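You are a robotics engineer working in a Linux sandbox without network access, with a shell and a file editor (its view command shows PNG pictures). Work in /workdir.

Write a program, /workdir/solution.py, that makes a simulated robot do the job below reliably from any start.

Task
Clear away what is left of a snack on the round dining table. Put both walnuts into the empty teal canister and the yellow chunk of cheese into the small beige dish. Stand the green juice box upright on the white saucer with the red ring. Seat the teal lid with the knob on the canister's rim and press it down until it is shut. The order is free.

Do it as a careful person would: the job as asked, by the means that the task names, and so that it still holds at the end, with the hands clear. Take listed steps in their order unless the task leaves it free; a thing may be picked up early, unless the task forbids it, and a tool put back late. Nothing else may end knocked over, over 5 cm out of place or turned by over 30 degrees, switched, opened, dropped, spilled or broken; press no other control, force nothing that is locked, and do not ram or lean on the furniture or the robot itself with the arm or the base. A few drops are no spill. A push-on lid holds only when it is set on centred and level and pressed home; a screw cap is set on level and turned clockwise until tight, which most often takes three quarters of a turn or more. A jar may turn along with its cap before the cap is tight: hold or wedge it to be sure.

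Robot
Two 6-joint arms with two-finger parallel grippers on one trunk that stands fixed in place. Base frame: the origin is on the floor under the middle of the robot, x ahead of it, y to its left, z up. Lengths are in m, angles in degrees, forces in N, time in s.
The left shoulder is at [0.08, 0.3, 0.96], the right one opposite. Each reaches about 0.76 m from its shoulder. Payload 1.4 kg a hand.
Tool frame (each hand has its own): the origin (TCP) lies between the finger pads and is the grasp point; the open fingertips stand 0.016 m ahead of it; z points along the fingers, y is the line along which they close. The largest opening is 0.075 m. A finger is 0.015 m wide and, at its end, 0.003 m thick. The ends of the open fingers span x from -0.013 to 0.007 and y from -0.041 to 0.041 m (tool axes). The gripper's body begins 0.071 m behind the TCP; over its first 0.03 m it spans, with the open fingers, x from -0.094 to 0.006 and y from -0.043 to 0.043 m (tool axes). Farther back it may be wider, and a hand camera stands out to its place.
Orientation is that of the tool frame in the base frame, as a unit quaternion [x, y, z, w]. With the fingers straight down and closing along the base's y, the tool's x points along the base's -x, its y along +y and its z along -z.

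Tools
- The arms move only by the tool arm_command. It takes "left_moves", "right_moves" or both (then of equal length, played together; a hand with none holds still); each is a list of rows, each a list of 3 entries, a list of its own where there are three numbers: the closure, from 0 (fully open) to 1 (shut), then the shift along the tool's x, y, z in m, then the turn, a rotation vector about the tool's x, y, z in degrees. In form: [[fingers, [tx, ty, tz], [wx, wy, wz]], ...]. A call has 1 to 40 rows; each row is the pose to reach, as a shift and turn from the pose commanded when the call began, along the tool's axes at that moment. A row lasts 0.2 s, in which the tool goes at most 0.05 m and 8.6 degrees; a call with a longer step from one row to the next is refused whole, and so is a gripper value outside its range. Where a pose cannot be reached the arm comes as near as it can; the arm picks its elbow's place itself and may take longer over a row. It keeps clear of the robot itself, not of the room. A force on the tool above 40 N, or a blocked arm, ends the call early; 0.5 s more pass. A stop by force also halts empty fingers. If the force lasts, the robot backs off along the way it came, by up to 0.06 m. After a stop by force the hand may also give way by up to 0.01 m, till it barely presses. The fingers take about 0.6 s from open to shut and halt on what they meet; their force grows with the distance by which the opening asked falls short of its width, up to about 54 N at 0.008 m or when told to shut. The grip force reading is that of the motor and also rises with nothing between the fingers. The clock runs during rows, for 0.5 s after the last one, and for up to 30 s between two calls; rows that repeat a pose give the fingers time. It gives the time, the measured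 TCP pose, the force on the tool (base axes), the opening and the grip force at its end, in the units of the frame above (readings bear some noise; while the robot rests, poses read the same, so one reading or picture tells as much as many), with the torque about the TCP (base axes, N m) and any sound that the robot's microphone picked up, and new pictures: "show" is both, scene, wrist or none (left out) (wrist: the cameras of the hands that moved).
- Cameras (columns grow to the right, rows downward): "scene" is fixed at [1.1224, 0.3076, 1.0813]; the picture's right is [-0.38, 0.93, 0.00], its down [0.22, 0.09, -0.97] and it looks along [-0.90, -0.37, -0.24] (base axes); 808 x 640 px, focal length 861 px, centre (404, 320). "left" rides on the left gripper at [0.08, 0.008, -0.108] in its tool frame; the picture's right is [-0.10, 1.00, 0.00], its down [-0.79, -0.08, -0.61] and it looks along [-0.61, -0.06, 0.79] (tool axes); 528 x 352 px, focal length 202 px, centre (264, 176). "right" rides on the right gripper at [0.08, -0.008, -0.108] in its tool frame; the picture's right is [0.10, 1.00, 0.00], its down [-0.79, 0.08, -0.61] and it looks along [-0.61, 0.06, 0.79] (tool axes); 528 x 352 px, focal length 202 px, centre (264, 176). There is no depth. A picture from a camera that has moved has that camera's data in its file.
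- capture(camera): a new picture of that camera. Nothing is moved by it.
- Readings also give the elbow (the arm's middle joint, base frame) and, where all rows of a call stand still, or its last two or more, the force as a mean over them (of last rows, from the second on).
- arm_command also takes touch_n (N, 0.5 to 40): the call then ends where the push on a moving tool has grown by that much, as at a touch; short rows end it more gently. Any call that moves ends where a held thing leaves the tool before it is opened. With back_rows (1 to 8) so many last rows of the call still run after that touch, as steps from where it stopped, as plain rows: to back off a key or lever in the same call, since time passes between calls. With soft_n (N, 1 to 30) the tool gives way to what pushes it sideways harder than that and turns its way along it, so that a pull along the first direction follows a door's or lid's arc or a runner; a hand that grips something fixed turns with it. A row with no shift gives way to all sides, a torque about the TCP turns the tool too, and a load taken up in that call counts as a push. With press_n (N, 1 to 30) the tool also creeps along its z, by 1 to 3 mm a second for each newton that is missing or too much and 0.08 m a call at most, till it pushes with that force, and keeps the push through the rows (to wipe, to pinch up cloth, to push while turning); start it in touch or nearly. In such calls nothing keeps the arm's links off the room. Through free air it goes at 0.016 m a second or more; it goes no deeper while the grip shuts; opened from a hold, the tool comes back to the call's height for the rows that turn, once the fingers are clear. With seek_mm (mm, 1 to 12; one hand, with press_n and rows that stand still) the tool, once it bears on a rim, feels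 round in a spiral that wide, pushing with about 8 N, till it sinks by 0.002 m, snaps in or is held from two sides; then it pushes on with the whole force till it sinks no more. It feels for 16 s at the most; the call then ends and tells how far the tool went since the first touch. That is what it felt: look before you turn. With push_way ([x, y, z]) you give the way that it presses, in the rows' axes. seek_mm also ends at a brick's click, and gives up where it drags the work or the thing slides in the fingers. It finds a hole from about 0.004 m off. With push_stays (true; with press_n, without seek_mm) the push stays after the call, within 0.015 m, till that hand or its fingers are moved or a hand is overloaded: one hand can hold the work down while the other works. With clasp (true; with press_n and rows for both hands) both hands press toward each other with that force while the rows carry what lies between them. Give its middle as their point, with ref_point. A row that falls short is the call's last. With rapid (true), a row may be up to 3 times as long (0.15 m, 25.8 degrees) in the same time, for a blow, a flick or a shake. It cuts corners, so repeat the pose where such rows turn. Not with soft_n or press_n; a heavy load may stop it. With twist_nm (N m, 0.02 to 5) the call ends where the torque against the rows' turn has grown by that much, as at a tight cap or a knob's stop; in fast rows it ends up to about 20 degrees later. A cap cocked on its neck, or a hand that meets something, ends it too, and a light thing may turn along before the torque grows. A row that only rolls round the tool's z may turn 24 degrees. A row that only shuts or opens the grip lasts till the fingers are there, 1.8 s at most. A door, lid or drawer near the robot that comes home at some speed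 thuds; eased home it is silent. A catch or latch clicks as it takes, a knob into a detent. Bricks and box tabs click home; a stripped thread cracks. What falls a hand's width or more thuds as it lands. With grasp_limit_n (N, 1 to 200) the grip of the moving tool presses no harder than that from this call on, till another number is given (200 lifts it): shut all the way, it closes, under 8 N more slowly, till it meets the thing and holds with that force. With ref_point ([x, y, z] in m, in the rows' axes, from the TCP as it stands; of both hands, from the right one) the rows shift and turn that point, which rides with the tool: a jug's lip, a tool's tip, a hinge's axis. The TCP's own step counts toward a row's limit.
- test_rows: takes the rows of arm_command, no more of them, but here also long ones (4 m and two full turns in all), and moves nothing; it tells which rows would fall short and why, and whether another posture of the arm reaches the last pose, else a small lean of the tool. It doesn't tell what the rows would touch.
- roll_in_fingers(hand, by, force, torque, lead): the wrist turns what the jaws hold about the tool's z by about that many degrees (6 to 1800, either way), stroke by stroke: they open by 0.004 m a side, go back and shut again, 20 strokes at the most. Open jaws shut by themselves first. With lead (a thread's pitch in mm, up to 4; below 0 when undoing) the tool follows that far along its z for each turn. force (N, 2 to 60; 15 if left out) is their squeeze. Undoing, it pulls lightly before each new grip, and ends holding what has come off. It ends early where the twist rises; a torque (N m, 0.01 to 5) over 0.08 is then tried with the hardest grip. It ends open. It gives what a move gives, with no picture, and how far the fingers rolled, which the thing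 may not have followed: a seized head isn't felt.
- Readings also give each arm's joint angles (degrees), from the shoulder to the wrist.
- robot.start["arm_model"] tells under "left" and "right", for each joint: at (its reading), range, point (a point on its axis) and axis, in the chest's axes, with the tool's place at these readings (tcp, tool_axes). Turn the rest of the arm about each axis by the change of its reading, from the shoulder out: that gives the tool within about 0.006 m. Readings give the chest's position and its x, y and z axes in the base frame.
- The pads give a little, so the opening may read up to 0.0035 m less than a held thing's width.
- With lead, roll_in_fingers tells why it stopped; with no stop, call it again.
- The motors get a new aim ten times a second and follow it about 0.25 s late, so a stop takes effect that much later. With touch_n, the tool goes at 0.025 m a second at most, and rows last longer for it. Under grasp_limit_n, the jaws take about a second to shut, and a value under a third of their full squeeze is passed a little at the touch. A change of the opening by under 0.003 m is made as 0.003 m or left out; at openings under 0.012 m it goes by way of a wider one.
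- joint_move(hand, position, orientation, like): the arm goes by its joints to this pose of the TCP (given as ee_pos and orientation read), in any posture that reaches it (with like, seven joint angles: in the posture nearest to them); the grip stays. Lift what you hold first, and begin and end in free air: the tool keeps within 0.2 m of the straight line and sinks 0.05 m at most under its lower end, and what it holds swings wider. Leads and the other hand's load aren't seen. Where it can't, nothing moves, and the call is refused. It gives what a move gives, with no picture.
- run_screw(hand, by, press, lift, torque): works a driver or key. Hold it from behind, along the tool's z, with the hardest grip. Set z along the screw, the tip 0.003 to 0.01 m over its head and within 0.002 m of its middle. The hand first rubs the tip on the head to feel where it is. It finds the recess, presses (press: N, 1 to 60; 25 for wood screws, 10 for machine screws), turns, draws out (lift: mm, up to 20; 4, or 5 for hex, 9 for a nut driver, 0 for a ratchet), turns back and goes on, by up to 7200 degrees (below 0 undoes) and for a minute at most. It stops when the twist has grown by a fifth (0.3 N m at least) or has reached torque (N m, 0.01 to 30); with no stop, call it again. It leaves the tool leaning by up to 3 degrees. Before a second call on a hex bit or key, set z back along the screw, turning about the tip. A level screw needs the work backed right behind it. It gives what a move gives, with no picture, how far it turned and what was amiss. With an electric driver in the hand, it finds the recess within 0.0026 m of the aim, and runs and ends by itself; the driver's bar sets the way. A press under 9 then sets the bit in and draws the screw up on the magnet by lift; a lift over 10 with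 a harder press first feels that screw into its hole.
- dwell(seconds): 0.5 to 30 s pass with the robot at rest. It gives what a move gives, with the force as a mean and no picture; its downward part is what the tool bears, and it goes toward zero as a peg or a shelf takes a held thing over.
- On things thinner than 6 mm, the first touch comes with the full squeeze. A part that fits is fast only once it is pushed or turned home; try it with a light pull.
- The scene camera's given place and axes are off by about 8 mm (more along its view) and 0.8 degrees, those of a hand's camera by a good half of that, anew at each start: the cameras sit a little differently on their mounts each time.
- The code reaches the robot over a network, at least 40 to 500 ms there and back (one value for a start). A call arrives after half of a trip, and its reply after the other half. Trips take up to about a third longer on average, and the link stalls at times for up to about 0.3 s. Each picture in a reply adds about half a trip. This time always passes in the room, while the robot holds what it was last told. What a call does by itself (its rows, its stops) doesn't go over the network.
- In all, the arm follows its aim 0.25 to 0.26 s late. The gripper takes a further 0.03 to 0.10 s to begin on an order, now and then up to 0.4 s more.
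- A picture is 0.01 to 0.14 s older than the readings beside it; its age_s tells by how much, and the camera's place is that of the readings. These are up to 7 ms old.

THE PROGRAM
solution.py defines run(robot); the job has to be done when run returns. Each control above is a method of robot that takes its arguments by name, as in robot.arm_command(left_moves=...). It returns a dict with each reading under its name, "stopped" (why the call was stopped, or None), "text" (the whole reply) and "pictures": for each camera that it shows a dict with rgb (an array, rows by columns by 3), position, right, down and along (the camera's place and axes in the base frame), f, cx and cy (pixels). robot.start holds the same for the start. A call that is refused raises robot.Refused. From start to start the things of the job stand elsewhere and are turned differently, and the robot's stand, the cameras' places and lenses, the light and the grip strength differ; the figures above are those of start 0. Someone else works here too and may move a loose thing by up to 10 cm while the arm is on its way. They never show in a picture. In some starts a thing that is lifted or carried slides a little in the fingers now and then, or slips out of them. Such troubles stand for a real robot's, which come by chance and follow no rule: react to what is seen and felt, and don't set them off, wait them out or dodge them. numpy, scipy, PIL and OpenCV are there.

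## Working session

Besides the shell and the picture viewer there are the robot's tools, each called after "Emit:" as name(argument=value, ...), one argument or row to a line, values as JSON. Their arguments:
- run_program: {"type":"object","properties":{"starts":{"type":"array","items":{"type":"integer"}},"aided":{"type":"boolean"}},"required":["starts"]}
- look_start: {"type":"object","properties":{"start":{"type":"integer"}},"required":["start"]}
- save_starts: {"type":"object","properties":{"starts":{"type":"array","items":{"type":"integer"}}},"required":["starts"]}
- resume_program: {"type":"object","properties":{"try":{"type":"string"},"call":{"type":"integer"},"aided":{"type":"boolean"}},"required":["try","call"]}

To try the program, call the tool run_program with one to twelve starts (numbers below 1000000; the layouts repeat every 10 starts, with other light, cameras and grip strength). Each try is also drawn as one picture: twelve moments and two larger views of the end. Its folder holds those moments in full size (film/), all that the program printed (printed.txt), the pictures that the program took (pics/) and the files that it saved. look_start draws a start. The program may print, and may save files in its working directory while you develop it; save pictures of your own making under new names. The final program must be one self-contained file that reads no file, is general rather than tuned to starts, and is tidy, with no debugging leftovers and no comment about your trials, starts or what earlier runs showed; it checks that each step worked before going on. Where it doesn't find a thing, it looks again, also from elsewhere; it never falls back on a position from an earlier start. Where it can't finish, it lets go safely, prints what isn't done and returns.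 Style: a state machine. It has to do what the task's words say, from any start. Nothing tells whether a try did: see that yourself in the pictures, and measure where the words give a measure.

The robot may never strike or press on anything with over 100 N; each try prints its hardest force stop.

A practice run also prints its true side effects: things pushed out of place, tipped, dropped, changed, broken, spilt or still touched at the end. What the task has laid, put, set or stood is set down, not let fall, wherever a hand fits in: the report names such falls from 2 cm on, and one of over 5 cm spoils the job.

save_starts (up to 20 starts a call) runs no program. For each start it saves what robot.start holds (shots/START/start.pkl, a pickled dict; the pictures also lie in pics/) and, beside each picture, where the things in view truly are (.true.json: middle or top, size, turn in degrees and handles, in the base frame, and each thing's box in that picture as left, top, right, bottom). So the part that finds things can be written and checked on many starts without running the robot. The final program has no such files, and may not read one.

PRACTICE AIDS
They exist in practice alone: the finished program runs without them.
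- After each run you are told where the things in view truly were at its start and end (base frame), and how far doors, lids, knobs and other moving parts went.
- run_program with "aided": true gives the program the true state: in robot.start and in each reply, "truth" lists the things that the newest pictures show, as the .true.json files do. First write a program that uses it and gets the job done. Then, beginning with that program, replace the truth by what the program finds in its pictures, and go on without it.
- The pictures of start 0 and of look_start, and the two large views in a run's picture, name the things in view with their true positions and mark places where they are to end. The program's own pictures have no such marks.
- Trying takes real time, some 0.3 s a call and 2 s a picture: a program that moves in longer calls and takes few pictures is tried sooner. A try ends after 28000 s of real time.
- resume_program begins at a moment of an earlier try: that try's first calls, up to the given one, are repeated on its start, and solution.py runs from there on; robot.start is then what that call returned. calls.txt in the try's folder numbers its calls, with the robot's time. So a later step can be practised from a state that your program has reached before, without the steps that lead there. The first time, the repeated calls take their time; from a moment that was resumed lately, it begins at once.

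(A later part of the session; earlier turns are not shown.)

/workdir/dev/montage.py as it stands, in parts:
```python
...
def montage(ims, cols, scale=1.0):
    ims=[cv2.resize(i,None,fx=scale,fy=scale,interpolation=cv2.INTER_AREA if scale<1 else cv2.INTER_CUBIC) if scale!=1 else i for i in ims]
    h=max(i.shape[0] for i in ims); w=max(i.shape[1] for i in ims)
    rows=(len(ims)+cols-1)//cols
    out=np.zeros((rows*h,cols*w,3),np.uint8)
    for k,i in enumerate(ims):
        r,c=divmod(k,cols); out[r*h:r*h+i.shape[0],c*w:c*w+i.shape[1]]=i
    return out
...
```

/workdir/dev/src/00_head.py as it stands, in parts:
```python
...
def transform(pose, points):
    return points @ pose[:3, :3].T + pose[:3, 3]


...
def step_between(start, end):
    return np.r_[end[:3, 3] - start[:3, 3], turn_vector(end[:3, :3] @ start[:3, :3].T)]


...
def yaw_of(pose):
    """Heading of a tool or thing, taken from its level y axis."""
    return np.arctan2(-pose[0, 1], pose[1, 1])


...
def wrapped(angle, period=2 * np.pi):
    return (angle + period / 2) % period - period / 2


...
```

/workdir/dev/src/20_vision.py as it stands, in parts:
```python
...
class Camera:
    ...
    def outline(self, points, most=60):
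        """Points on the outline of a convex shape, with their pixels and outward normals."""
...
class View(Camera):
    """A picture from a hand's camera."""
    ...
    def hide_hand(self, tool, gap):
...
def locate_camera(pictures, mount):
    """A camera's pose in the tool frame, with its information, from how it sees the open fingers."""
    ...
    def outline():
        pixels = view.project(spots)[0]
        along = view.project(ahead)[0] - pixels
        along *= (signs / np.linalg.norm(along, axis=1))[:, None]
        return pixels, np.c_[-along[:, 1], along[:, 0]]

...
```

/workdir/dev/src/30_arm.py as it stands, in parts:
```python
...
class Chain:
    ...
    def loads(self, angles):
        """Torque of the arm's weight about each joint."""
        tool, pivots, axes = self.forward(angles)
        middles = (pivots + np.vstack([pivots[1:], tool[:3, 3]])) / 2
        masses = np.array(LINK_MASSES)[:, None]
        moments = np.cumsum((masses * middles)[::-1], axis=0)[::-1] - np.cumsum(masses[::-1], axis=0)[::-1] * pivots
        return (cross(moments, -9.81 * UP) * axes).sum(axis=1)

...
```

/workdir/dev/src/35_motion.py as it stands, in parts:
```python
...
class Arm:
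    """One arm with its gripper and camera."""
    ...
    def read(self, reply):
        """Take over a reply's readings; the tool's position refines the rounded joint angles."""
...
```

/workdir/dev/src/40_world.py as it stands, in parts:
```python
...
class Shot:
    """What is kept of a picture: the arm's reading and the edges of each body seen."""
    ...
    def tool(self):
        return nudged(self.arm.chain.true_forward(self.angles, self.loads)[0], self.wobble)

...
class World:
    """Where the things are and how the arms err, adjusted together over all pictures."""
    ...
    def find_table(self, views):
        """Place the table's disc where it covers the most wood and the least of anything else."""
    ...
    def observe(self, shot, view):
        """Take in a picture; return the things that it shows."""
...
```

```bash
cd /workdir; cat dev/src/20_vision.py
```

```text
# ------------------------------------------------------------------ vision

def colour_masks(rgb):
    """Masks of the colours of the things, white-balanced on the gripper's grey body."""
    smooth = cv2.GaussianBlur(rgb, (0, 0), 0.8)
    rows, columns = smooth.shape[:2]
    body = smooth[int(0.84 * rows):int(0.94 * rows), int(0.38 * columns):int(0.62 * columns)]
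    level = np.log((smooth + 3) / (np.median(body.reshape(-1, 3), axis=0) + 3))
    light = level[..., 1]
    red, blue = level[..., 0] - light, level[..., 2] - light
    masks = {
        "teal": (red < -0.22) & (blue > 0.4 * red) & (light > -0.25),
        "steel": (red < 0.12) & (blue > -0.15) & (light < 0.15) & ((light < -0.25) | (red > -0.22)),
        "green": (red < -0.15) & (blue <= 0.4 * red) & (blue < -0.15),
        "yellow": (blue < -0.3) & (red > -0.1) & (red < -0.36 * blue) & (light > 0.3),
        "nut": (blue < -0.26) & (red >= -0.36 * blue) & (red < -blue),
        "beech": (blue < -0.17) & (red > 0.1) & (red < -1.3 * blue) & (light > 0.35),
        "pale": (light > 0.5) & (np.abs(red) < 0.16) & (blue > -0.3),
        "wood": (red > 0.17) & (red >= -1.3 * blue) & (light < 0.6),
        "grey": (np.abs(red) < 0.14) & (np.abs(blue) < 0.16) & (light < 0.5),
    }
    masks["tin"] = masks["teal"] | masks["steel"]
    masks["carton"] = filled_hulls(masks["green"])
    return {name: mask.astype(np.float32) for name, mask in masks.items()}, red


def filled_hulls(mask):
    """The mask with each of its patches grown to its convex hull, print and labels included."""
    joined = cv2.morphologyEx(mask.astype(np.uint8), cv2.MORPH_CLOSE, np.ones((7, 7), np.uint8))
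    filled = np.zeros_like(joined)
    for contour in cv2.findContours(joined, cv2.RETR_EXTERNAL, cv2.CHAIN_APPROX_SIMPLE)[0]:
        cv2.fillConvexPoly(filled, cv2.convexHull(contour), 1)
    return filled > 0


class Camera:
    def __init__(self, pose, focal, centre):
        self.pose, self.focal, self.centre = pose, focal, centre

    def project(self, points):
        """Pixels and depths of points."""
        local = (points - self.pose[:3, 3]) @ self.pose[:3, :3]
        return self.focal * local[:, :2] / np.maximum(local[:, 2:], 1e-3) + self.centre, local[:, 2]

    def on_plane(self, pixels, height):
        """Where the pixels' rays meet a level plane; far away where they miss it."""
        rays = np.c_[(pixels - self.centre) / self.focal, np.ones(len(pixels))] @ self.pose[:3, :3].T
        return self.pose[:3, 3] + rays * ((height - self.pose[2, 3]) / np.minimum(rays[:, 2], -1e-3))[:, None]

    def outline(self, points, most=60):
        """Points on the outline of a convex shape, with their pixels and outward normals."""
        pixels, depth = self.project(points)
        ahead = np.flatnonzero(depth > 0.02)
        if len(ahead) < 3:
            return np.zeros((0, 3)), np.zeros((0, 2)), np.zeros((0, 2))
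        first = ahead[cv2.convexHull(pixels[ahead].astype(np.float32), returnPoints=False).ravel()]
        second = np.roll(first, -1)
        sides = pixels[second] - pixels[first]
        lengths = np.linalg.norm(sides, axis=1) + 1e-9
        near = np.abs(pixels[first] + sides / 2 - self.centre).max(axis=1) < 2 * self.centre[0]
        ends = np.r_[0, np.cumsum(lengths * near)]
        marks = np.arange(0, ends[-1], max(2.5, ends[-1] / most))
        side = np.searchsorted(ends, marks, "right") - 1
        a, b = first[side], second[side]
        share = (marks - ends[side]) / lengths[side]
        share = (share * depth[a] / (share * depth[a] + (1 - share) * depth[b]))[:, None]
        spots = points[a] * (1 - share) + points[b] * share
        return spots, self.project(spots)[0], np.c_[sides[side, 1], -sides[side, 0]] / lengths[side, None]


@dataclass
class Edges:
    """Edge pixels matched to points of a body's outline, which are given in its own frame."""
    points: np.ndarray
    pixels: np.ndarray
    normals: np.ndarray
    roughness: np.ndarray

    @staticmethod
    def joined(pieces):
        return Edges(*(np.concatenate(columns) for columns in zip(*pieces)))

    def errors(self, camera, pose, slack=0.0):
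        """Errors in pixels, their robust weights, and their slopes for steps of camera and body."""
        points = transform(pose, self.points)
        pixels, depth = camera.project(points)
        error = ((pixels - self.pixels) * self.normals).sum(axis=1)
        outward = ((pixels - camera.centre) * self.normals).sum(axis=1)
        slope = np.c_[camera.focal * self.normals, -outward] / depth[:, None] @ camera.pose[:3, :3].T
        spread = 0.5 ** 2 + (camera.focal * self.roughness / depth) ** 2 + slack ** 2
        weight = 1 / spread / (1 + error ** 2 / (2 * spread)) ** 2
        return (error, weight, -np.c_[slope, cross(points - camera.pose[:3, 3], slope)],
                np.c_[slope, cross(points - pose[:3, 3], slope)])


@dataclass(eq=False)
class Body:
    """A thing at one place: its best pose, and what is known of that without pictures."""
    kind: Kind
    pose: np.ndarray
    spread: np.ndarray      # standard deviations of a step from the anchor
    axes: np.ndarray = field(default_factory=EYE.copy)
    anchor: np.ndarray = None

    def __post_init__(self):
        self.anchor = self.pose.copy()

    def information(self):
        axes = np.kron(np.eye(2), self.axes)
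        return axes @ np.diag(self.spread ** -2.0) @ axes.T


def standing(kind, pose, spread=0.05):
    """A body that stands level at a known height."""
    return Body(kind, pose, np.array([spread, spread, 1e-5, 1e-5, 1e-5, 1.0 if kind.period else 1e-5]))


class View(Camera):
    """A picture from a hand's camera."""

    def __init__(self, picture, pose):
        super().__init__(pose, picture["f"], np.array([picture["cx"], picture["cy"]]) - 0.5)
        self.rgb = picture["rgb"].astype(np.float32)
        self.masks, self.redness = colour_masks(self.rgb)
        self.open = np.ones(self.redness.shape, np.float32)

    @staticmethod
    def sample(image, pixels):
        """Values of an image at pixels in an array of rows; zero outside the picture."""
        pixels = pixels.astype(np.float32)
        return cv2.remap(image, pixels[..., 0], pixels[..., 1], cv2.INTER_LINEAR)

    def area(self, points, margin=0):
        """Mask of the pixels that a convex shape covers."""
        mask = np.zeros(self.open.shape, np.uint8)
        pixels, depth = self.project(points)
        if (depth > 0.01).sum() > 2:
            hull = cv2.convexHull(np.round(pixels[depth > 0.01]).astype(np.int32))
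            cv2.fillConvexPoly(mask, hull, 1)
            if margin:
                cv2.polylines(mask, [hull], True, 1, 2 * margin)
        return mask > 0

    def hide_hand(self, tool, gap):
        for sign in (1, -1):
            finger = finger_points(gap, sign)
            finger = finger[finger[:, 0] > np.interp(finger[:, 2], [-0.07, -0.02, 0.016], [-0.03, -0.04, -0.01])]
            for piece in (finger[finger[:, 2] > -0.02], finger[finger[:, 2] < -0.01]):
                self.open[self.area(transform(tool, piece), 2)] = 0
        rail = lattice((-0.094, -0.05, -0.12), (0.01, 0.05, -0.053), 0.2)
        self.open[self.area(transform(tool, rail), 2)] = 0

    def hide(self, body, margin=3):
        for part in body.kind.parts:
            self.open[self.area(transform(body.pose, part.points), margin)] = 0

    def find_edges(self, pixels, normals, colour, reach):
        """Where the colour ends along each normal, and whether it clearly does."""
        steps = np.arange(-reach - 3, reach + 3.1, 0.5)
        lines = pixels[:, None] + steps[None, :, None] * normals[:, None]
        inside = self.sample(self.masks[colour], lines)
        middles = np.arange(6, len(steps) - 6)
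        kernel = np.r_[[0.2] * 4, 0.3, 0.1, 0, -0.1, -0.3, [-0.2] * 4]
        drop = np.lib.stride_tricks.sliding_window_view(inside, 13, axis=1) @ kernel
        best = np.argmax(drop - 0.15 * np.abs(steps[middles]) / reach, axis=1)
        rows = np.arange(len(pixels))
        window = lines[rows[:, None], middles[best, None] + np.arange(-6, 7)]
        rgb = self.sample(self.rgb, window)
        profile = np.einsum("nkc,nc->nk", rgb, rgb[:, 1:4].mean(axis=1) - rgb[:, -4:-1].mean(axis=1))
        fall = -np.diff(profile, axis=1)
        fall = np.maximum(fall - 0.4 * fall.max(axis=1, keepdims=True), 0)
        offset = fall @ (np.arange(12) - 5.5) / 2 / (fall.sum(axis=1) + 1e-9)
        clear = (drop[rows, best] > 0.75) & (self.sample(self.open, window).min(axis=1) > 0.9)
        return pixels + (steps[middles[best]] + offset)[:, None] * normals, clear

    def match(self, body, reach):
        pieces = [(np.zeros((0, 3)), np.zeros((0, 2)), np.zeros((0, 2)), np.zeros(0))]
        for part in body.kind.parts:
            spots, pixels, normals = self.outline(transform(body.pose, part.points),
                                                  150 if body.kind is TABLE else 60)
            if len(spots):
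                found, clear = self.find_edges(pixels, normals, part.colour, reach)
                pieces.append((transform(inverse(body.pose), spots[clear]),
                               (found - part.halo * normals)[clear], normals[clear],
                               np.full(clear.sum(), part.roughness)))
        return Edges.joined(pieces)

    def align(self, bodies, reach, camera_covariance=None, match=None):
        """Move the bodies, and the camera if it is uncertain, until the outlines lie on edges."""
        match = match or self.match
        expected = self.pose.copy()
        camera_information = np.eye(6) * 1e12 if camera_covariance is None else np.linalg.inv(camera_covariance)
        reaches = [r for r in (24, 16, 11, 7, 4) if r <= reach] + [3, 2]
        for width in reaches:
            edges = [match(body, width) for body in bodies]
            for _ in range(3):
                size = 6 + 6 * len(bodies)
                normal, gradient = np.zeros((size, size)), np.zeros(size)
                normal[:6, :6] = camera_information
                gradient[:6] = camera_information @ step_between(expected, self.pose)
                for index, (body, edge) in enumerate(zip(bodies, edges)):
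                    own = np.arange(6) + 6 + 6 * index
                    error, weight, by_camera, by_body = edge.errors(self, body.pose, (width - 2) / 3)
                    accumulate(normal, gradient, np.r_[:6, own], np.c_[by_camera, by_body], error, weight)
                    normal[np.ix_(own, own)] += body.information()
                    gradient[own] += body.information() @ step_between(body.anchor, body.pose)
                step = -np.linalg.solve(normal, gradient).reshape(-1, 6)
                self.pose = nudged(self.pose, step[0])
                for body, own_step in zip(bodies, step[1:]):
                    body.pose = nudged(body.pose, own_step)
        return normal

    def coverage(self, kind, pose):
        """Share of a thing's outline in view, and of its colour inside and just outside it."""
        _, pixels, normals = self.outline(transform(pose, kind.parts[0].points), 32)
        if len(pixels) < 6:
            return 0.0, 0.0, 0.0
        middle = pixels.mean(axis=0)
        size = np.linalg.norm(pixels - middle, axis=1).mean()
        rings = np.array([middle + share * (pixels - middle) for share in (0.3, 0.6, 0.85)]
                         + [pixels + max(2.5, share * size) * normals for share in (0.12, 0.3)])
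        seen = self.sample(self.open, rings)
        hits = self.sample(self.masks[kind.fill], rings) * seen
        return (seen[2:4].min(axis=0).mean(), hits[:3].sum() / (seen[:3].sum() + 2),
                hits[3:].sum() / (seen[3:].sum() + 2))

    def likeness(self, kind, pose):
        in_view, inside, outside = self.coverage(kind, pose)
        return (inside - outside) * min(1.0, 0.5 + in_view)

    def confirms(self, body, strict=False):
        """Whether the picture shows this body: its colour inside, and edges along its outline."""
        in_view, inside, outside = self.coverage(body.kind, body.pose)
        if in_view < (0.5 if strict else 0.3) or inside < 0.7 or inside - outside < 0.35:
            return False
        part = body.kind.parts[0]
        _, pixels, normals = self.outline(transform(body.pose, part.points))
        found, clear = self.find_edges(pixels, normals, part.colour, 4)
        depth = self.project(body.pose[None, :3, 3])[1][0]
        close = np.linalg.norm(found - pixels, axis=1) < 1.2 + self.focal * part.roughness / depth
        if (clear & close).mean() < (0.5 if strict else 0.3) * in_view:
            return False
        if body.kind in (SAUCER, DOILY):
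            return self.shows_red_ring(body.pose) == (body.kind is SAUCER)
        return True

    def shows_red_ring(self, pose):
        radius, height = SAUCER_RING
        rings = np.array([self.project(transform(pose, lathe([(radius + extra, height)])))[0]
                          for extra in (-0.015, -0.002, 0, 0.002)])
        seen = self.sample(self.open, rings).min(axis=0) > 0.9
        red = self.sample(self.redness, rings)
        pale = self.sample(self.masks["pale"], rings)[0] > 0.5
        line = (red[1:].max(axis=0) - red[0] > 0.08) & pale
        return (line & seen).sum() > 0.6 * max(seen.sum(), 10)

    def candidates(self, kind, table):
        """Likely poses on the table for a kind of thing, best first."""
        colour = "teal" if kind is CANISTER else kind.fill
        mask = cv2.erode((self.masks[colour] * self.open).astype(np.uint8), np.ones((3, 3), np.uint8))
        count, labels = cv2.connectedComponents(mask)
        shape = kind.parts[0].points
        found = []
        for label in range(1, count):
            pixels = np.argwhere(labels == label)[:, ::-1]
            if len(pixels) < 12:
                continue
            pixels = np.vstack([pixels.mean(axis=0), pixels[np.linspace(0, len(pixels) - 1, 60).astype(int)]])
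            spots = self.on_plane(pixels, TABLE_Z + (shape[:, 2].min() + shape[:, 2].max()) / 2)[:, :2]
            spots = spots[np.linalg.norm(spots - table.pose[:2, 3], axis=1) < TABLE_RADIUS]
            spots = spots[np.sort(np.unique(np.round(spots / (0.5 * kind.radius)), axis=0, return_index=True)[1])]
            scores = [self.likeness(kind, on_table(*spot)) for spot in spots]
            if scores and max(scores) > 0.15:
                found.append(self.climb(kind, spots[np.argmax(scores)]))
        return [pose for score, pose in sorted(found, key=lambda entry: -entry[0]) if score > 0.35]

    def climb(self, kind, spot):
        """Pattern search for the place and yaw at which a thing is most like the picture."""
        place = np.r_[spot, 0.0]
        score = self.likeness(kind, on_table(*place))
        for size in (0.4, 0.4, 0.2, 0.2, 0.1, 0.1):
            moves = [kind.radius * size * np.array([x, y, 0]) for x, y in product((-1, 0, 1), repeat=2) if x or y]
            moves += [UP * kind.period * k / 6 for k in range(1, 6) if kind.period]
            scores = [self.likeness(kind, on_table(*place + move)) for move in moves]
            if max(scores) > score:
                place, score = place + moves[np.argmax(scores)], max(scores)
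        return score, on_table(*place)

    def misfit(self, body):
        """Robust cost of a body's outline against the edges; a missing edge counts fully."""
        total = sum(len(self.outline(transform(body.pose, part.points))[0]) for part in body.kind.parts)
        error = self.match(body, 3).errors(self, body.pose)[0]
        return 1 - (1 / (1 + error ** 2)).sum() / max(total, 1)

    def fit_standing(self, kind, pose):
        """The best fit of a standing thing near a pose, trying several yaws."""
        bodies = [standing(kind, pose @ make_pose(np.zeros(3), turn(UP * kind.period * k / 4)))
                  for k in range(4 if kind.period else 1)]
        for body in bodies:
            self.align([body], 7)
        return min(bodies, key=self.misfit)


def accumulate(normal, gradient, columns, slopes, errors, weights):
    """Add weighted errors to the normal equations of a least-squares problem."""
    weighted = slopes * weights[:, None]
    normal[np.ix_(columns, columns)] += weighted.T @ slopes
    gradient[columns] += weighted.T @ errors


def locate_camera(pictures, mount):
    """A camera's pose in the tool frame, with its information, from how it sees the open fingers."""
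    view = View(dict(pictures[0], rgb=np.mean([picture["rgb"] for picture in pictures], axis=0)), mount)
    fingers = [(FINGER_OUTLINE + [0, FULL_GAP / 2, 0]) * [1, sign, 1] for sign in (1, -1)]
    spots, ahead, signs = [], [], []
    for sign, finger in zip((1, -1), fingers):
        for a, b in zip(finger, finger[1:]):
            for share in np.linspace(0, 1, 2 + int(np.linalg.norm(b - a) / 0.003))[1:-1]:
                spots.append(a + share * (b - a))
                ahead.append(b)
                signs.append(sign)
    spots, ahead, signs = np.array(spots), np.array(ahead), np.array(signs)

    def outline():
        pixels = view.project(spots)[0]
        along = view.project(ahead)[0] - pixels
        along *= (signs / np.linalg.norm(along, axis=1))[:, None]
        return pixels, np.c_[-along[:, 1], along[:, 0]]

    def contrast(shift):
        view.pose = shifted(mount, shift)
        pixels, normals = outline()
        grey = view.sample(view.masks["grey"], np.array([pixels + k * normals for k in (-6, -3, 3, 6)]))
        return grey[:2].sum() - grey[2:].sum()

    def match(_, reach):
        pixels, normals = outline()
        found, clear = view.find_edges(pixels, normals, "grey", reach)
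        return Edges(spots[clear], found[clear], normals[clear], np.zeros(clear.sum()))

    view.pose = shifted(mount, max(lattice((-0.016,) * 3, (0.016,) * 3, 0.002), key=contrast))
    hand = Body(None, np.eye(4), np.full(6, 1e-6))
    normal = view.align([hand], 7, np.diag([0.006] * 3 + [0.007] * 3) ** 2, match)
    return view.pose, normal[:6, :6]
```

```bash
cd /workdir; cat dev/src/30_arm.py dev/src/35_motion.py
```

```text
# -------------------------------------------------------------------- arms

JOINTS = [0, 1, 3, 4, 5, 6]     # the readings also list a joint that these arms lack
LINK_MASSES = (0.0, 1.2, 0.85, 0.45, 0.35, 0.6)
FRICTION_LAG = np.radians([0.15, 0.55, 0.4, 0.32, 0.28, 0.3])
# An arm's errors: its base's pose, each joint's zero, gain and give under load, its camera's pose.
BASE, ZERO, GAIN, GIVE, MOUNT = (slice(6 * k, 6 * k + 6) for k in range(5))
ERROR_SPREAD = np.r_[[0.008] * 3, [0.008] * 3, [0.01, 0.02, 0.02, 0.04, 0.04, 0.04], [0.012] * 6,
                     [1e-5, 0.003, 0.003, 0.01, 0.01, 0.01], [0.006] * 3, [0.007] * 3]
# What that model leaves over in the hand's pose from one picture to the next.
WOBBLE_SPREAD = np.r_[[0.0008] * 3, [0.002] * 3]


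class Chain:
    """Kinematics of one arm, as read and as it truly stands."""

    def __init__(self, start, side):
        model = start["arm_model"][side]
        chest = make_pose(start["chest position"], np.array(start["chest axes"]).T)
        self.home = np.radians(np.array(model["at"])[JOINTS])
        self.limits = np.radians(np.array(model["range"])[JOINTS]).T
        self.pivots = transform(chest, np.array(model["point"])[JOINTS])
        self.axes = np.array(model["axis"])[JOINTS] @ chest[:3, :3].T
        self.axes /= np.linalg.norm(self.axes, axis=1, keepdims=True)
        self.home_tool = chest @ make_pose(model["tcp"], Rotation.from_matrix(np.array(model["tool_axes"]).T).as_matrix())
        self.errors = np.zeros(len(ERROR_SPREAD))

    def forward(self, angles, base=np.eye(4)):
        """The tool's pose and the joints' pivots and axes."""
        rotation, shift = base[:3, :3], base[:3, 3]
        pivots, axes = np.empty((6, 3)), np.empty((6, 3))
        for k in range(6):
            pivots[k], axes[k] = rotation @ self.pivots[k] + shift, rotation @ self.axes[k]
            rotation = rotation @ turn(self.axes[k] * (angles[k] - self.home[k]))
            shift = pivots[k] - rotation @ self.pivots[k]
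        return make_pose(shift, rotation) @ self.home_tool, pivots, axes

    def loads(self, angles):
        """Torque of the arm's weight about each joint."""
        tool, pivots, axes = self.forward(angles)
        middles = (pivots + np.vstack([pivots[1:], tool[:3, 3]])) / 2
        masses = np.array(LINK_MASSES)[:, None]
        moments = np.cumsum((masses * middles)[::-1], axis=0)[::-1] - np.cumsum(masses[::-1], axis=0)[::-1] * pivots
        return (cross(moments, -9.81 * UP) * axes).sum(axis=1)

    def true_forward(self, angles, loads=None):
        loads = self.loads(angles) if loads is None else loads
        shoulder = make_pose(self.pivots[0])
        base = nudged(shoulder, self.errors[BASE]) @ inverse(shoulder)
        errors = self.errors
        return self.forward(angles + errors[ZERO] + errors[GAIN] * (angles - self.home) + errors[GIVE] * loads, base)

    def solve(self, target, angles, true=True):
        """Joint angles near the given ones that bring the tool to a pose, or None."""
        last = np.inf
        for _ in range(25):
            tool, pivots, axes = self.true_forward(angles) if true else self.forward(angles)
            error = step_between(tool, target) * [1, 1, 1, 0.2, 0.2, 0.2]
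            size = np.linalg.norm(error)
            if size < 3e-5:
                return angles
            if size > 0.97 * last:
                break
            last = size
            slopes = np.c_[cross(axes, tool[:3, 3] - pivots), 0.2 * axes].T
            step = np.linalg.solve(slopes.T @ slopes + 2e-5 * np.eye(6), slopes.T @ error)
            angles = np.clip(angles + step * min(1.0, 0.5 / np.abs(step).max()), *self.limits)
        return None

    def room(self, angles):
        """How far the nearest joint is from its stop; a straight elbow counts as one."""
        return min((angles - self.limits[0] - [0, 0, 0.2, 0, 0.3, 0]).min(),
                   (self.limits[1] - angles - [0, 0, 0, 0, 0.3, 0]).min())


class Stopped(Exception):
    """A move could not be made, or ended early."""


class Arm:
    """One arm with its gripper and camera."""

    def __init__(self, robot, side):
        self.robot, self.side = robot, side
        self.sign = 1 if side == "left" else -1
        self.chain = Chain(robot.start, side)
        self.closure = 0.0
        self.wobble = np.zeros(6)
        self.read(robot.start)
        self.command = None     # the pose last commanded, where it is known
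        picture = robot.start["pictures"][side]
        axes = Rotation.from_matrix(np.c_[picture["right"], picture["down"], picture["along"]]).as_matrix()
        self.mount = inverse(self.chain.forward(self.angles)[0]) @ make_pose(picture["position"], axes)
        self.mount_information = np.diag(ERROR_SPREAD[MOUNT] ** -2)

    def error_information(self):
        information = np.diag(ERROR_SPREAD ** -2)
        information[MOUNT, MOUNT] = self.mount_information
        return information

    def read(self, reply):
        """Take over a reply's readings; the tool's position refines the rounded joint angles."""
        angles = np.radians(np.array(reply[f"{self.side}_joint angles"])[JOINTS])
        tool, pivots, axes = self.chain.forward(angles)
        slopes = cross(axes, tool[:3, 3] - pivots).T
        miss = np.array(reply[f"{self.side}_ee_pos"]) - tool[:3, 3]
        self.angles = angles + slopes.T @ np.linalg.solve(slopes @ slopes.T + 0.03 * EYE, miss)
        self.gap = reply[f"{self.side}_finger_gap"]
        self.force = np.array(reply[f"{self.side}_force"])

    @property
    def tool(self):
        """The best estimate of where the tool truly is."""
        return shifted(self.chain.true_forward(self.angles)[0], self.wobble[:3])

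    def solve(self, target, angles=None):
        return self.chain.solve(shifted(target, -self.wobble[:3]), self.angles if angles is None else angles)

    def send(self, rows, **options):
        try:
            reply = self.robot.arm_command(**{f"{self.side}_moves": rows}, **options)
        except self.robot.Refused as refusal:
            raise Stopped(str(refusal)) from refusal
        self.read(reply)
        return reply

    def jump(self, angles):
        """Go through free air to a posture, which also makes the commanded pose known."""
        pose = self.chain.forward(angles)[0]
        try:
            reply = self.robot.joint_move(
                hand=self.side, position=pose[:3, 3].tolist(),
                orientation=Rotation.from_matrix(pose[:3, :3]).as_quat().tolist(),
                like=np.insert(np.degrees(angles), 2, 0.0).tolist())
        except self.robot.Refused as refusal:
            raise Stopped(str(refusal)) from refusal
        self.read(reply)
        self.command = None if reply["stopped"] else pose
        if reply["stopped"]:
            raise Stopped(reply["stopped"])

    def slide(self, shift, speed=0.015):
        """Shift the tool in base axes from wherever it is commanded; for leaving a contact."""
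        local = self.tool[:3, :3].T @ shift
        count = int(np.ceil(np.linalg.norm(shift) / speed))
        self.command = None
        self.send([[self.closure, (local * k / count).tolist(), [0, 0, 0]] for k in range(1, count + 1)])

    def follow(self, poses, **options):
        """Pass through true poses, one a row, leading each joint by what friction holds back."""
        if self.command is None:
            self.jump(self.angles)
        commanded = self.chain.solve(self.command, self.angles, true=False)
        lead = np.zeros(6) if commanded is None else commanded - self.angles
        most = np.clip(np.abs(lead), FRICTION_LAG, 1.8 * FRICTION_LAG)
        angles, commands = self.angles, []
        for pose in poses:
            following = self.solve(pose, angles)
            if following is None:
                raise Stopped("out of reach")
            change = following - angles
            most = np.where(change * lead < 0, FRICTION_LAG, most)
            lead = np.clip(lead + np.sign(change) * np.maximum(np.abs(change) - 6e-4, 0) * 6, -most, most)
            commands.append(self.chain.forward(following + lead)[0])
            angles = following
        for first in range(0, len(commands), 40):
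            steps = [inverse(self.command) @ pose for pose in commands[first:first + 40]]
            reply = self.send([[self.closure, step[:3, 3].tolist(), np.degrees(turn_vector(step[:3, :3])).tolist()]
                               for step in steps], **options)
            self.command = None if reply["stopped"] else self.command @ steps[-1]
            if reply["stopped"]:
                raise Stopped(reply["stopped"])

    def settle(self, target, tolerance=0.0007):
        """Correct what is left between the tool and a pose close by."""
        for _ in range(4):
            miss = step_between(self.tool, target)
            if np.linalg.norm(miss[:3]) < tolerance and np.linalg.norm(miss[3:]) < 0.01:
                break
            self.follow([target])

    def set_fingers(self, gap, force=200.0, rows=1):
        """Move the fingers to an opening, pressing no harder than a force."""
        self.closure = float(np.clip(1 - gap / FULL_GAP, 0, 1))
        return self.send([[self.closure, [0, 0, 0], [0, 0, 0]]] * rows, grasp_limit_n=force)

    def picture(self):
        return self.robot.capture(camera=self.side)["pictures"][self.side]
```

```bash
cd /workdir; cat dev/src/40_world.py; cat dev/explore3.py
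```

```text
# ------------------------------------------------------------- world model

@dataclass(eq=False)
class Shot:
    """What is kept of a picture: the arm's reading and the edges of each body seen."""
    arm: object
    angles: np.ndarray
    loads: np.ndarray
    lens: Camera
    wobble: np.ndarray = field(default_factory=lambda: np.zeros(6))
    sightings: dict = field(default_factory=dict)

    def tool(self):
        return nudged(self.arm.chain.true_forward(self.angles, self.loads)[0], self.wobble)

    def camera(self):
        """The camera, and how its pose changes with the arm's errors and with the wobble."""
        chain = self.arm.chain
        tool, pivots, axes = chain.true_forward(self.angles, self.loads)
        tool = nudged(tool, self.wobble)
        pose = tool @ nudged(self.arm.mount, chain.errors[MOUNT])

        def about(centre):
            return np.block([[EYE, cross(EYE, pose[:3, 3] - centre).T], [np.zeros((3, 3)), EYE]])

        joints = np.c_[cross(axes, pose[:3, 3] - pivots), axes].T
        slopes = np.hstack([about(pivots[0]), joints, joints * (self.angles - chain.home), joints * self.loads,
                            np.kron(np.eye(2), tool[:3, :3]), about(tool[:3, 3])])
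        return Camera(pose, self.lens.focal, self.lens.centre), slopes


class World:
    """Where the things are and how the arms err, adjusted together over all pictures."""

    def __init__(self, arms):
        self.arms = arms
        self.shots = []
        self.table = None
        self.things = []
        self.covariances = {arm: np.linalg.inv(arm.error_information()) for arm in arms}

    def all(self, kind):
        return [body for body in self.things if body.kind is kind]

    def one(self, kind):
        return next(iter(self.all(kind)), None)

    def forget(self, body):
        self.things = [other for other in self.things if other is not body]

    def find_table(self, views):
        """Place the table's disc where it covers the most wood and the least of anything else."""
        pixels = lattice((8, 8), np.array(views[0].open.shape[::-1]) - 8, 16)
        spots, votes = [], []
        for view in views:
            spots.append(view.on_plane(pixels, TABLE_Z)[:, :2])
            votes.append((view.sample(view.masks["wood"], pixels[None])[0] - 0.35)
                         * view.sample(view.open, pixels[None])[0])
        spots, votes = np.vstack(spots), np.concatenate(votes)
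        middle = max(lattice((0.5, -0.5), (1.1, 0.5), 0.0125),
                     key=lambda centre: votes[np.linalg.norm(spots - centre, axis=1) < TABLE_RADIUS].sum())
        self.table = standing(TABLE, on_table(*middle), 0.03)

    def aim(self, view, covariance):
        """Turn an uncertain camera until the known things fall on their colours."""
        probes = []
        for body in self.things:
            shape = body.kind.parts[0].points
            inner = shape.mean(axis=0) + 0.7 * (shape - shape.mean(axis=0))[::max(1, len(shape) // 16)]
            probes.append((transform(body.pose, inner), body.kind.fill, 1.0))
        for extra, worth in ((-0.015, 3.0), (0.015, -3.0)):
            probes.append((transform(self.table.pose, lathe([(TABLE_RADIUS + extra, 0)], 90)), "wood", worth))
        expected, generator = view.pose, np.random.default_rng(0)

        def agreement(step):
            view.pose = nudged(expected, step)
            return sum(worth * view.sample(view.masks[colour], view.project(points)[0][None]).mean()
                       for points, colour, worth in probes)

        best = np.zeros(6)
        for scale in (1.0, 0.5, 0.25, 0.12):
            steps = best + scale * generator.multivariate_normal(np.zeros(6), covariance, 200)
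            best = max([best, *steps], key=agreement)
        return nudged(expected, best)

    def observe(self, shot, view):
        """Take in a picture; return the things that it shows."""
        camera, slopes = shot.camera()
        covariance = (slopes[:, :-6] @ self.covariances[shot.arm] @ slopes[:, :-6].T
                      + slopes[:, -6:] @ np.diag(4 * WOBBLE_SPREAD ** 2) @ slopes[:, -6:].T)
        view.pose = camera.pose
        blur = view.focal * np.sqrt(np.diag(covariance)[3:].max())
        if blur > 3:
            view.pose = self.aim(view, covariance)
        known = [self.table] + [body for body in self.things if view.likeness(body.kind, body.pose) > 0.3]
        trials = [Body(body.kind, body.pose, np.minimum(body.spread, [0.002] * 3 + [0.1] * 3)) for body in known]
        view.align(trials, 11 if blur > 1.5 else 4, covariance)

        seen, open_before = {}, view.open.copy()
        for kind in KINDS:
            for body, trial in zip(known, trials):
                if body.kind is kind and view.confirms(trial):
                    seen[body] = trial
                    self.claim(view, trial)
            self.search(kind, view, seen)
        view.open = open_before
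        seen[self.table] = trials[0]
        if blur > 3:
            view.align(list(seen.values()), 7, covariance)
        shot.sightings = {body: view.match(trial, 2) for body, trial in seen.items()}
        self.shots.append(shot)
        self.adjust(view.focal * 0.01 if blur > 3 else 1.0)
        view.pose = shot.camera()[0].pose
        return [body for body in seen if body is not self.table]

    @staticmethod
    def claim(view, body):
        """Keep a found thing's pixels from being taken for another thing."""
        for part in body.kind.parts:
            area = view.area(transform(body.pose, part.points), 1)
            if body.kind is not JUICE and part.colour != "beech":
                area &= view.masks[body.kind.fill] > 0
            view.open[area] = 0

    def search(self, kind, view, seen):
        """Look for things of a kind that the picture has not confirmed at their known places."""
        unseen = [body for body in self.all(kind) if body not in seen]
        gone = [body for body in unseen if self.is_gone(view, body)]
        wanted = (2 if kind in (WALNUT, DOILY) else 1) - sum(body.kind is kind for body in seen)
        for pose in view.candidates(kind, self.table)[:wanted + 2] if wanted else []:
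            body = view.fit_standing(kind, pose)
            if not wanted or not view.confirms(body, strict=True) or self.overlaps(body, seen):
                continue
            nearest = min(unseen, key=lambda old: flat_distance(old.pose, body.pose), default=None)
            if nearest is not None and (flat_distance(nearest.pose, body.pose) < 0.13 or len(unseen) >= wanted):
                if nearest not in gone and flat_distance(nearest.pose, body.pose) > 0.13:
                    continue
                unseen.remove(nearest)
                self.forget(nearest)
            self.things.append(body)
            seen[body] = standing(kind, body.pose, 0.01)
            self.claim(view, body)
            wanted -= 1
        for body in gone:
            self.forget(body)

    def is_gone(self, view, body):
        """Whether the picture shows bare table where the body was."""
        middle = body.kind.parts[0].points.mean(axis=0)
        inner = middle + 0.6 * (body.kind.parts[0].points - middle)
        pixels = view.project(transform(body.pose, inner))[0][None]
        return (view.sample(view.masks["wood"], pixels) * view.sample(view.open, pixels)).mean() > 0.6

    def overlaps(self, body, others):
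        """Whether a body would stand off the table or inside one that is seen."""
        return (flat_distance(body.pose, self.table.pose) > TABLE_RADIUS
                or any(flat_distance(body.pose, other.pose) < 0.7 * (body.kind.radius + other.kind.radius)
                       for other in others))

    def adjust(self, slack):
        """Least squares for the arms' errors, each shot's wobble and all bodies' poses."""
        bodies = list(dict.fromkeys(body for shot in self.shots for body in shot.sightings))
        columns, size = {}, 0
        for owner in [*self.arms, *self.shots, *bodies]:
            width = len(ERROR_SPREAD) if owner in self.arms else 6
            columns[owner], size = np.arange(size, size + width), size + width
        for width in (4 * slack, 2 * slack, slack, 0.0, 0.0):
            normal, gradient = np.zeros((size, size)), np.zeros(size)
            priors = [(arm, arm.error_information(), arm.chain.errors) for arm in self.arms]
            priors += [(shot, np.diag(WOBBLE_SPREAD ** -2), shot.wobble) for shot in self.shots]
            priors += [(body, body.information(), step_between(body.anchor, body.pose)) for body in bodies]
            for owner, information, offset in priors:
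                normal[np.ix_(columns[owner], columns[owner])] = information
                gradient[columns[owner]] = information @ offset
            for shot in self.shots:
                camera, slopes = shot.camera()
                for body, edges in shot.sightings.items():
                    error, weight, by_camera, by_body = edges.errors(camera, body.pose, width)
                    accumulate(normal, gradient, np.r_[columns[shot.arm], columns[shot], columns[body]],
                               np.c_[by_camera @ slopes, by_body], error, weight)
            step = -np.linalg.solve(normal, gradient)
            for arm in self.arms:
                arm.chain.errors += step[columns[arm]]
            for shot in self.shots:
                shot.wobble += step[columns[shot]]
            for body in bodies:
                body.pose = nudged(body.pose, step[columns[body]])
        # With the table held, the covariance tells how well a picture can be foreseen.
        normal[columns[self.table], columns[self.table]] += 1e6
        covariance = np.linalg.inv(normal)
        self.covariances = {arm: covariance[np.ix_(columns[arm], columns[arm])] for arm in self.arms}


import pickle
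SURVEY=[((0.27,0.30,0.98),0,0),((0.33,0.38,0.98),-40,5),((0.30,0.12,0.98),-45,0),((0.30,0.10,0.98),5,8),((0.42,0.14,0.97),-15,12),((0.44,0.24,0.97),15,15),((0.38,0.16,0.96),-65,10)]
def run(robot):
    log=[robot.start]; rng=np.random.default_rng(int(robot.start['pictures']['scene']['f']*10))
    arms=[Arm(robot,s) for s in ('left','right')]
    T={}
    for t in robot.start['truth']: T.setdefault(t['name'] if t['size'][0]>0.03 else 'cap',[]).append(np.array(t['centre']))
    for a in arms: a.slide(UP*0.08,0.03)
    park=lambda a:a.jump(a.solve(tool_pose([0.26,a.sign*0.48,1.0],a.sign*0.7,0.1)))
    def snap(a,tag):
        r=robot.dwell(seconds=0.5); log.append(dict(side=a.side,reply=r,pic=a.picture(),tag=tag))
    park(arms[1])
    for a in arms:
        for p,y,t in SURVEY:
            q=a.solve(tool_pose(np.array(p)*[1,a.sign,1],a.sign*np.radians(y),np.radians(t)))
            if q is None: print('no',p); continue
            a.jump(q); snap(a,'survey')
        for n in (['walnut','lid','canister'] if a.sign>0 else ['walnut','cheese chunk','nut dish','juice box','saucer']):
            for c in T.get(n,[]):
                top={'canister':0.07,'juice box':0.06}.get(n,0)
                for rep in range(2):
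                  for trial in range(200):
                    yaw=np.arctan2(c[1]-a.sign*0.3,c[0]-0.06)+rng.uniform(-0.7,0.7); tilt=np.radians(min(45,trial//3*3)+rng.uniform(0,6))
                    P=tool_pose(c+UP*(top+rng.uniform(0.055,0.09)),yaw,tilt)
                    pts=transform(P,np.vstack([finger_points(0.075,1),finger_points(0.075,-1),GRIPPER_BODY,WRIST,CAMERA_STALK]))
                    if any(((np.linalg.norm(pts[:,:2]-o[:2],axis=1)<r+0.03)&(pts[:,2]<h+0.025)).any() for k,r,h in (('canister',0.053,0.875),('juice box',0.03,0.862),('crystal paperweight',0.04,0.825)) for o in T.get(k,[])): continue
                    q=a.solve(P); H=P.copy(); H[2,3]=0.95; H=tool_pose(H[:3,3],yaw,tilt); qh=a.solve(H)
                    if q is None or qh is None or a.chain.room(q)<0.05: continue
                    a.jump(qh); line=[shifted(H,(P[:3,3]-H[:3,3])*k/5) for k in range(1,6)]
                    a.follow(line); e0=step_between(a.tool,P); a.settle(P); print(n,np.round(e0[:3]*1e3,1),np.round(step_between(a.tool,P)[:3]*1e3,1)); snap(a,n); a.follow(line[::-1][1:]+[H]); break
        park(a)
    pickle.dump(log,open('log.pkl','wb'))
```

```bash
cd /workdir; cat > dev/lib.py <<'EOF'
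"""import the program's source as a module"""
import glob, sys, types
def load(extra=()):
    src='\n'.join(open(f).read() for f in sorted(glob.glob('/workdir/dev/src/*.py')))
    open('/tmp/sol_all.py','w').write(src)
    sys.path.insert(0,'/tmp')
    import importlib
    if 'sol_all' in sys.modules: del sys.modules['sol_all']
    sys.dont_write_bytecode=True
    return importlib.import_module('sol_all')
EOF
python - <<'EOF'
import pickle
log=pickle.load(open('runs/007_start3/log.pkl','rb'))
print(log[0].keys())
for t in log[0]['truth']: print(t)
print(len(log)); print([ (e['side'],e['tag']) for e in log[1:]])
print(log[1]['reply'].keys()); print({k:v for k,v in log[1]['pic'].items() if k!='rgb'})
print(log[1]['reply']['text'])
EOF
cat runs/007_start3/printed.txt; cat dev/montage.py
```

```text
dict_keys(['stopped', 'text', 'time_s', 'left_ee_pos', 'left_orientation', 'left_force', 'left_wrist_torque', 'left_finger_gap', 'left_grasp_force', 'left_joint angles', 'left_elbow', 'right_ee_pos', 'right_orientation', 'right_force', 'right_wrist_torque', 'right_finger_gap', 'right_grasp_force', 'right_joint angles', 'right_elbow', 'chest position', 'chest axes', 'truth', 'pictures', 'arm_model'])
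{'name': 'walnut', 'centre': [0.353, 0.151, 0.755], 'size': [0.039, 0.032, 0.029], 'yaw': -111.0, 'tilt': 0, 'foot_top_z': [0.74, 0.769]}
{'name': 'canister', 'centre': [0.459, 0.216, 0.807], 'size': [0.106, 0.106, 0.135], 'yaw': -136.0, 'tilt': 0, 'foot_top_z': [0.74, 0.875]}
{'name': 'walnut', 'centre': [0.642, 0.027, 0.754], 'size': [0.038, 0.031, 0.028], 'yaw': 70.0, 'tilt': 0, 'foot_top_z': [0.74, 0.768]}
{'name': 'cheese chunk', 'centre': [0.415, -0.351, 0.76], 'size': [0.034, 0.03, 0.041], 'yaw': 77.0, 'tilt': 0, 'foot_top_z': [0.74, 0.781]}
{'name': 'nut dish', 'centre': [0.333, -0.146, 0.755], 'size': [0.072, 0.068, 0.031], 'yaw': -136.0, 'tilt': 0, 'foot_top_z': [0.74, 0.771]}
{'name': 'juice box', 'centre': [0.426, -0.206, 0.799], 'size': [0.048, 0.038, 0.118], 'yaw': -119.0, 'tilt': 0, 'foot_top_z': [0.74, 0.858]}
{'name': 'saucer', 'centre': [0.396, 0.042, 0.749], 'size': [0.136, 0.136, 0.018], 'yaw': -45.0, 'tilt': 0, 'foot_top_z': [0.74, 0.758]}
{'name': 'lid', 'centre': [0.426, -0.206, 0.856], 'size': [0.027, 0.027, 0.011], 'yaw': -119.0, 'tilt': 0, 'foot_top_z': [0.85, 0.861]}
{'name': 'lid', 'centre': [0.593, 0.317, 0.762], 'size': [0.112, 0.112, 0.044], 'yaw': -45.0, 'tilt': 0, 'foot_top_z': [0.74, 0.784], 'handles': [[0.593, 0.317, 0.779]]}
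{'name': 'starched lace doily', 'centre': [0.688, -0.175, 0.741], 'size': [0.122, 0.122, 0.002], 'yaw': -53.0, 'tilt': 0, 'foot_top_z': [0.74, 0.742]}
{'name': 'crystal paperweight', 'centre': [0.701, -0.165, 0.782], 'size': [0.072, 0.072, 0.08], 'yaw': -52.0, 'tilt': 0, 'foot_top_z': [0.742, 0.822]}
33
[('left', 'survey'), ('left', 'survey'), ('left', 'survey'), ('left', 'survey'), ('left', 'survey'), ('left', 'survey'), ('left', 'survey'), ('left', 'walnut'), ('left', 'walnut'), ('left', 'walnut'), ('left', 'walnut'), ('left', 'lid'), ('left', 'lid'), ('left', 'canister'), ('left', 'canister'), ('right', 'survey'), ('right', 'survey'), ('right', 'survey'), ('right', 'survey'), ('right', 'survey'), ('right', 'survey'), ('right', 'survey'), ('right', 'walnut'), ('right', 'walnut'), ('right', 'cheese chunk'), ('right', 'cheese chunk'), ('right', 'nut dish'), ('right', 'nut dish'), ('right', 'juice box'), ('right', 'juice box'), ('right', 'saucer'), ('right', 'saucer')]
dict_keys(['stopped', 'text', 'time_s', 'left_ee_pos', 'left_orientation', 'left_force', 'left_mean force', 'left_wrist_torque', 'left_finger_gap', 'left_grasp_force', 'left_joint angles', 'left_elbow', 'right_ee_pos', 'right_orientation', 'right_force', 'right_mean force', 'right_wrist_torque', 'right_finger_gap', 'right_grasp_force', 'right_joint angles', 'right_elbow', 'chest position', 'chest axes', 'truth', 'pictures'])
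{'position': array([0.1915, 0.3081, 1.0883]), 'right': array([0.102 , 0.9948, 0.0022]), 'down': array([ 0.7915, -0.0825,  0.6055]), 'along': array([ 0.6025, -0.06  , -0.7958]), 'f': 201.7, 'cx': 264.0, 'cy': 176.0, 'age_s': 0.022}
time_s: 6.5
left_ee_pos: [0.2706, 0.3007, 0.9798]
left_orientation: [0.003, 1.0, 0.002, -0.004]
left_force: [3.2, 0.5, 1.6]
left_mean force: [3.14, 0.02, 1.52]
left_wrist_torque: [0.05, 0.06, -0.02]
left_finger_gap: 0.0749
left_grasp_force: 0.2
left_joint angles: [0.0, -3.4, 0.0, 108.0, 75.9, 90.2, -0.3]
left_elbow: [0.0641, 0.3001, 1.2242]
right_ee_pos: [0.2624, -0.4826, 0.9991]
right_orientation: [0.343, 0.938, -0.021, 0.046]
right_force: [3.7, -0.9, 2.2]
right_mean force: [3.1, -1.98, 1.44]
right_wrist_torque: [-0.04, -0.02, -0.01]
right_finger_gap: 0.0749
right_grasp_force: 0.1
right_joint angles: [-41.6, 4.4, 0.0, 94.9, 74.8, 90.4, -1.4]
right_elbow: [0.0899, -0.3269, 1.223]
chest position: [-0.0001, 0.0001, 0.96]
chest axes: [[1.0, 0.0, 0.0], [0.0, 1.0, 0.0], [0.0, 0.0, 1.0]]
walnut [0.  0.6 0.5] [-0.3  0.1 -0.1]
walnut [0.7 1.5 0.8] [ 0.4 -0.4  0.9]
walnut [-0.6  0.4 -3.5] [-2.9  1.5 -5.4]
walnut [ 7.1 -3.4 29.9] [ 0.1 -0.9  2.7]
lid [-0.3  1.4 -2.1] [ 0.3 -1.4 -0.3]
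lid [-1.6  0.8 -3.5] [-0.8 -0.4 -1. ]
canister [ 0.  -0.3  1. ] [-0.   0.4 -0.1]
canister [ 0.6 -1.   0.7] [0.1 0.1 0.3]
walnut [-0.3 -1.1 -4.2] [ 0.4 -1.3 -0.3]
walnut [ 1.7  0.7 -3.1] [0.4 0.1 0.5]
cheese chunk [0.7 0.2 0.2] [0.7 0.3 0.9]
cheese chunk [0.8 1.  0.3] [-0.4 -0.1 -0.4]
nut dish [1.3 0.3 0.5] [ 0.   0.2 -0.6]
nut dish [-0.2  0.7  0.4] [ 0.4 -0.2  0.4]
juice box [-0.2 -0.1  2.6] [-1.3  0.2  0.2]
juice box [0.6 0.2 1.5] [ 0.5 -0.   0. ]
saucer [-1.1 -1.1 -1.3] [ 0.5  1.  -1. ]
saucer [-0.7 -1.6 -0.7] [-0.8 -1.8 -0.4]
import sys, cv2, numpy as np
def montage(ims, cols, scale=1.0):
    ims=[cv2.resize(i,None,fx=scale,fy=scale,interpolation=cv2.INTER_AREA if scale<1 else cv2.INTER_CUBIC) if scale!=1 else i for i in ims]
    h=max(i.shape[0] for i in ims); w=max(i.shape[1] for i in ims)
    rows=(len(ims)+cols-1)//cols
    out=np.zeros((rows*h,cols*w,3),np.uint8)
    for k,i in enumerate(ims):
        r,c=divmod(k,cols); out[r*h:r*h+i.shape[0],c*w:c*w+i.shape[1]]=i
    return out
if __name__=='__main__':
    out=sys.argv[1]; cols=int(sys.argv[2]); sc=float(sys.argv[3])
    ims=[]
    for f in sys.argv[4:]:
        im=cv2.imread(f); cv2.putText(im,'/'.join(f.split('/')[-3:]),(4,14),0,0.45,(0,255,255),1); ims.append(im)
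    cv2.imwrite(out,montage(ims,cols,sc))
```

```bash
cd /workdir; cat > dev/t_world.py <<'EOF'
import sys, pickle, time; sys.path.insert(0,'/workdir/dev')
import numpy as np, cv2
from lib import load
from montage import montage
S=load(); globals().update({k:v for k,v in vars(S).items() if not k.startswith('__')})
np.set_printoptions(precision=1,suppress=True,linewidth=160)
NAMES={'walnut':'walnut','canister':'canister','cheese':'cheese chunk','dish':'nut dish','juice box':'juice box','saucer':'saucer','lid':'lid','doily':'starched lace doily'}
class R: pass
def draw(view,bodies,shot=None,scale=2):
    im=cv2.resize(np.clip(view.rgb,0,255).astype(np.uint8)[...,::-1],None,fx=scale,fy=scale,interpolation=cv2.INTER_CUBIC)
    for b in bodies:
        for p in b.kind.parts:
            _,px,_=view.outline(transform(b.pose,p.points),200)
            for u in px: cv2.circle(im,tuple(np.round((u+0.5)*scale-0.5).astype(int).tolist()),0,(0,0,255) if shot is None or b in shot.sightings else (255,0,255),-1)
    if shot:
        for b,e in shot.sightings.items():
            for u in e.pixels: cv2.circle(im,tuple(np.round((u+0.5)*scale-0.5).astype(int).tolist()),1,(255,255,0),-1)
    return im
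def report(world,truth):
    out=[]
    for b in world.things:
        c=[t for t in truth if t['name']==NAMES[b.kind.name] and t['size'][0]>0.029]
        if not c: out.append(f'{b.kind.name}:?'); continue
        t=min(c,key=lambda t:np.linalg.norm(np.array(t['centre'][:2])-b.pose[:2,3]))
        d=(b.pose[:2,3]-t['centre'][:2])*1e3
        s=f"{b.kind.name}:({d[0]:.1f},{d[1]:.1f}"
        if b.kind.period: s+=f",{np.degrees(wrapped(yaw_of(b.pose)-np.radians(t['yaw']),np.pi)):.0f}°"
        out.append(s+')')
    return ' '.join(out)
if __name__=='__main__':
    log=pickle.load(open(sys.argv[1],'rb'))
    r=R(); r.start=log[0]; truth=log[0]['truth']
    arms={s:Arm(r,s) for s in ('left','right')}
    t0=time.time()
    for s,a in arms.items():
        m0=a.mount
        a.mount,a.mount_information=locate_camera([e['pic'] for e in log[1:] if e['side']==s and e['tag']=='survey'],a.mount)
        print(s,step_between(m0,a.mount)*1e3,np.sqrt(np.diag(np.linalg.inv(a.mount_information)))*1e3)
    print('t',time.time()-t0)
    world=World(list(arms.values()))
    items=[]
    for e in log[1:]:
        a=arms[e['side']]; a.read(e['reply'])
        v=View(e['pic'],a.tool@a.mount); v.hide_hand(a.tool,a.gap)
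        items.append((Shot(a,a.angles,a.chain.loads(a.angles),Camera(None,v.focal,v.centre)),v,e['tag']))
    world.find_table([v for s,v,t in items if t=='survey']); print(world.table.pose[:2,3]*1e3)
    ims=[]
    for k,(s,v,t) in enumerate(sorted(items,key=lambda i:i[2]!='survey')):
        t0=time.time()
        seen=world.observe(s,v)
        print(k,s.arm.side,t,f'{time.time()-t0:.1f}s',[b.kind.name for b in seen],s.wobble*1e3); print('    ',report(world,truth))
        ims.append(draw(v,world.things+[world.table],s))
    for k in range(0,len(ims),4): cv2.imwrite(f'/tmp/w{k//4}.png',montage(ims[k:k+4],2))
EOF
python dev/t_world.py runs/007_start3/log.pkl
```

```text
left [-2.   1.2  7.5 -5.8  0.8  2.3] [0.3 0.9 0.4 2.9 3.7 5.8]
right [-7.  -1.8 11.   3.9 -4.1 -4. ] [0.3 0.9 0.4 3.2 3.4 5.9]
t 0.5950338840484619
[769.4 -62.5]Traceback (most recent call last):
  File "/workdir/dev/t_world.py", line 50, in <module>
    seen=world.observe(s,v)
  File "/tmp/sol_all.py", line 846, in observe
    self.search(kind, view, seen)
    ~~~~~~~~~~~^^^^^^^^^^^^^^^^^^
  File "/tmp/sol_all.py", line 872, in search
    body = view.fit_standing(kind, pose)
  File "/tmp/sol_all.py", line 502, in fit_standing
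    self.align([body], 7)
    ~~~~~~~~~~^^^^^^^^^^^
  File "/tmp/sol_all.py", line 397, in align
    edges = [match(body, width) for body in bodies]
             ~~~~~^^^^^^^^^^^^^
  File "/tmp/sol_all.py", line 381, in match
    spots, pixels, normals = self.outline(transform(body.pose, part.points),
                             ~~~~~~~~~~~~^^^^^^^^^^^^^^^^^^^^^^^^^^^^^^^^^^^
                                          150 if body.kind is TABLE else 60)
                                          ^^^^^^^^^^^^^^^^^^^^^^^^^^^^^^^^^^
  File "/tmp/sol_all.py", line 266, in outline
    a, b = first[side], second[side]
           ~~~~~^^^^^^
IndexError: index 6 is out of bounds for axis 0 with size 6
```

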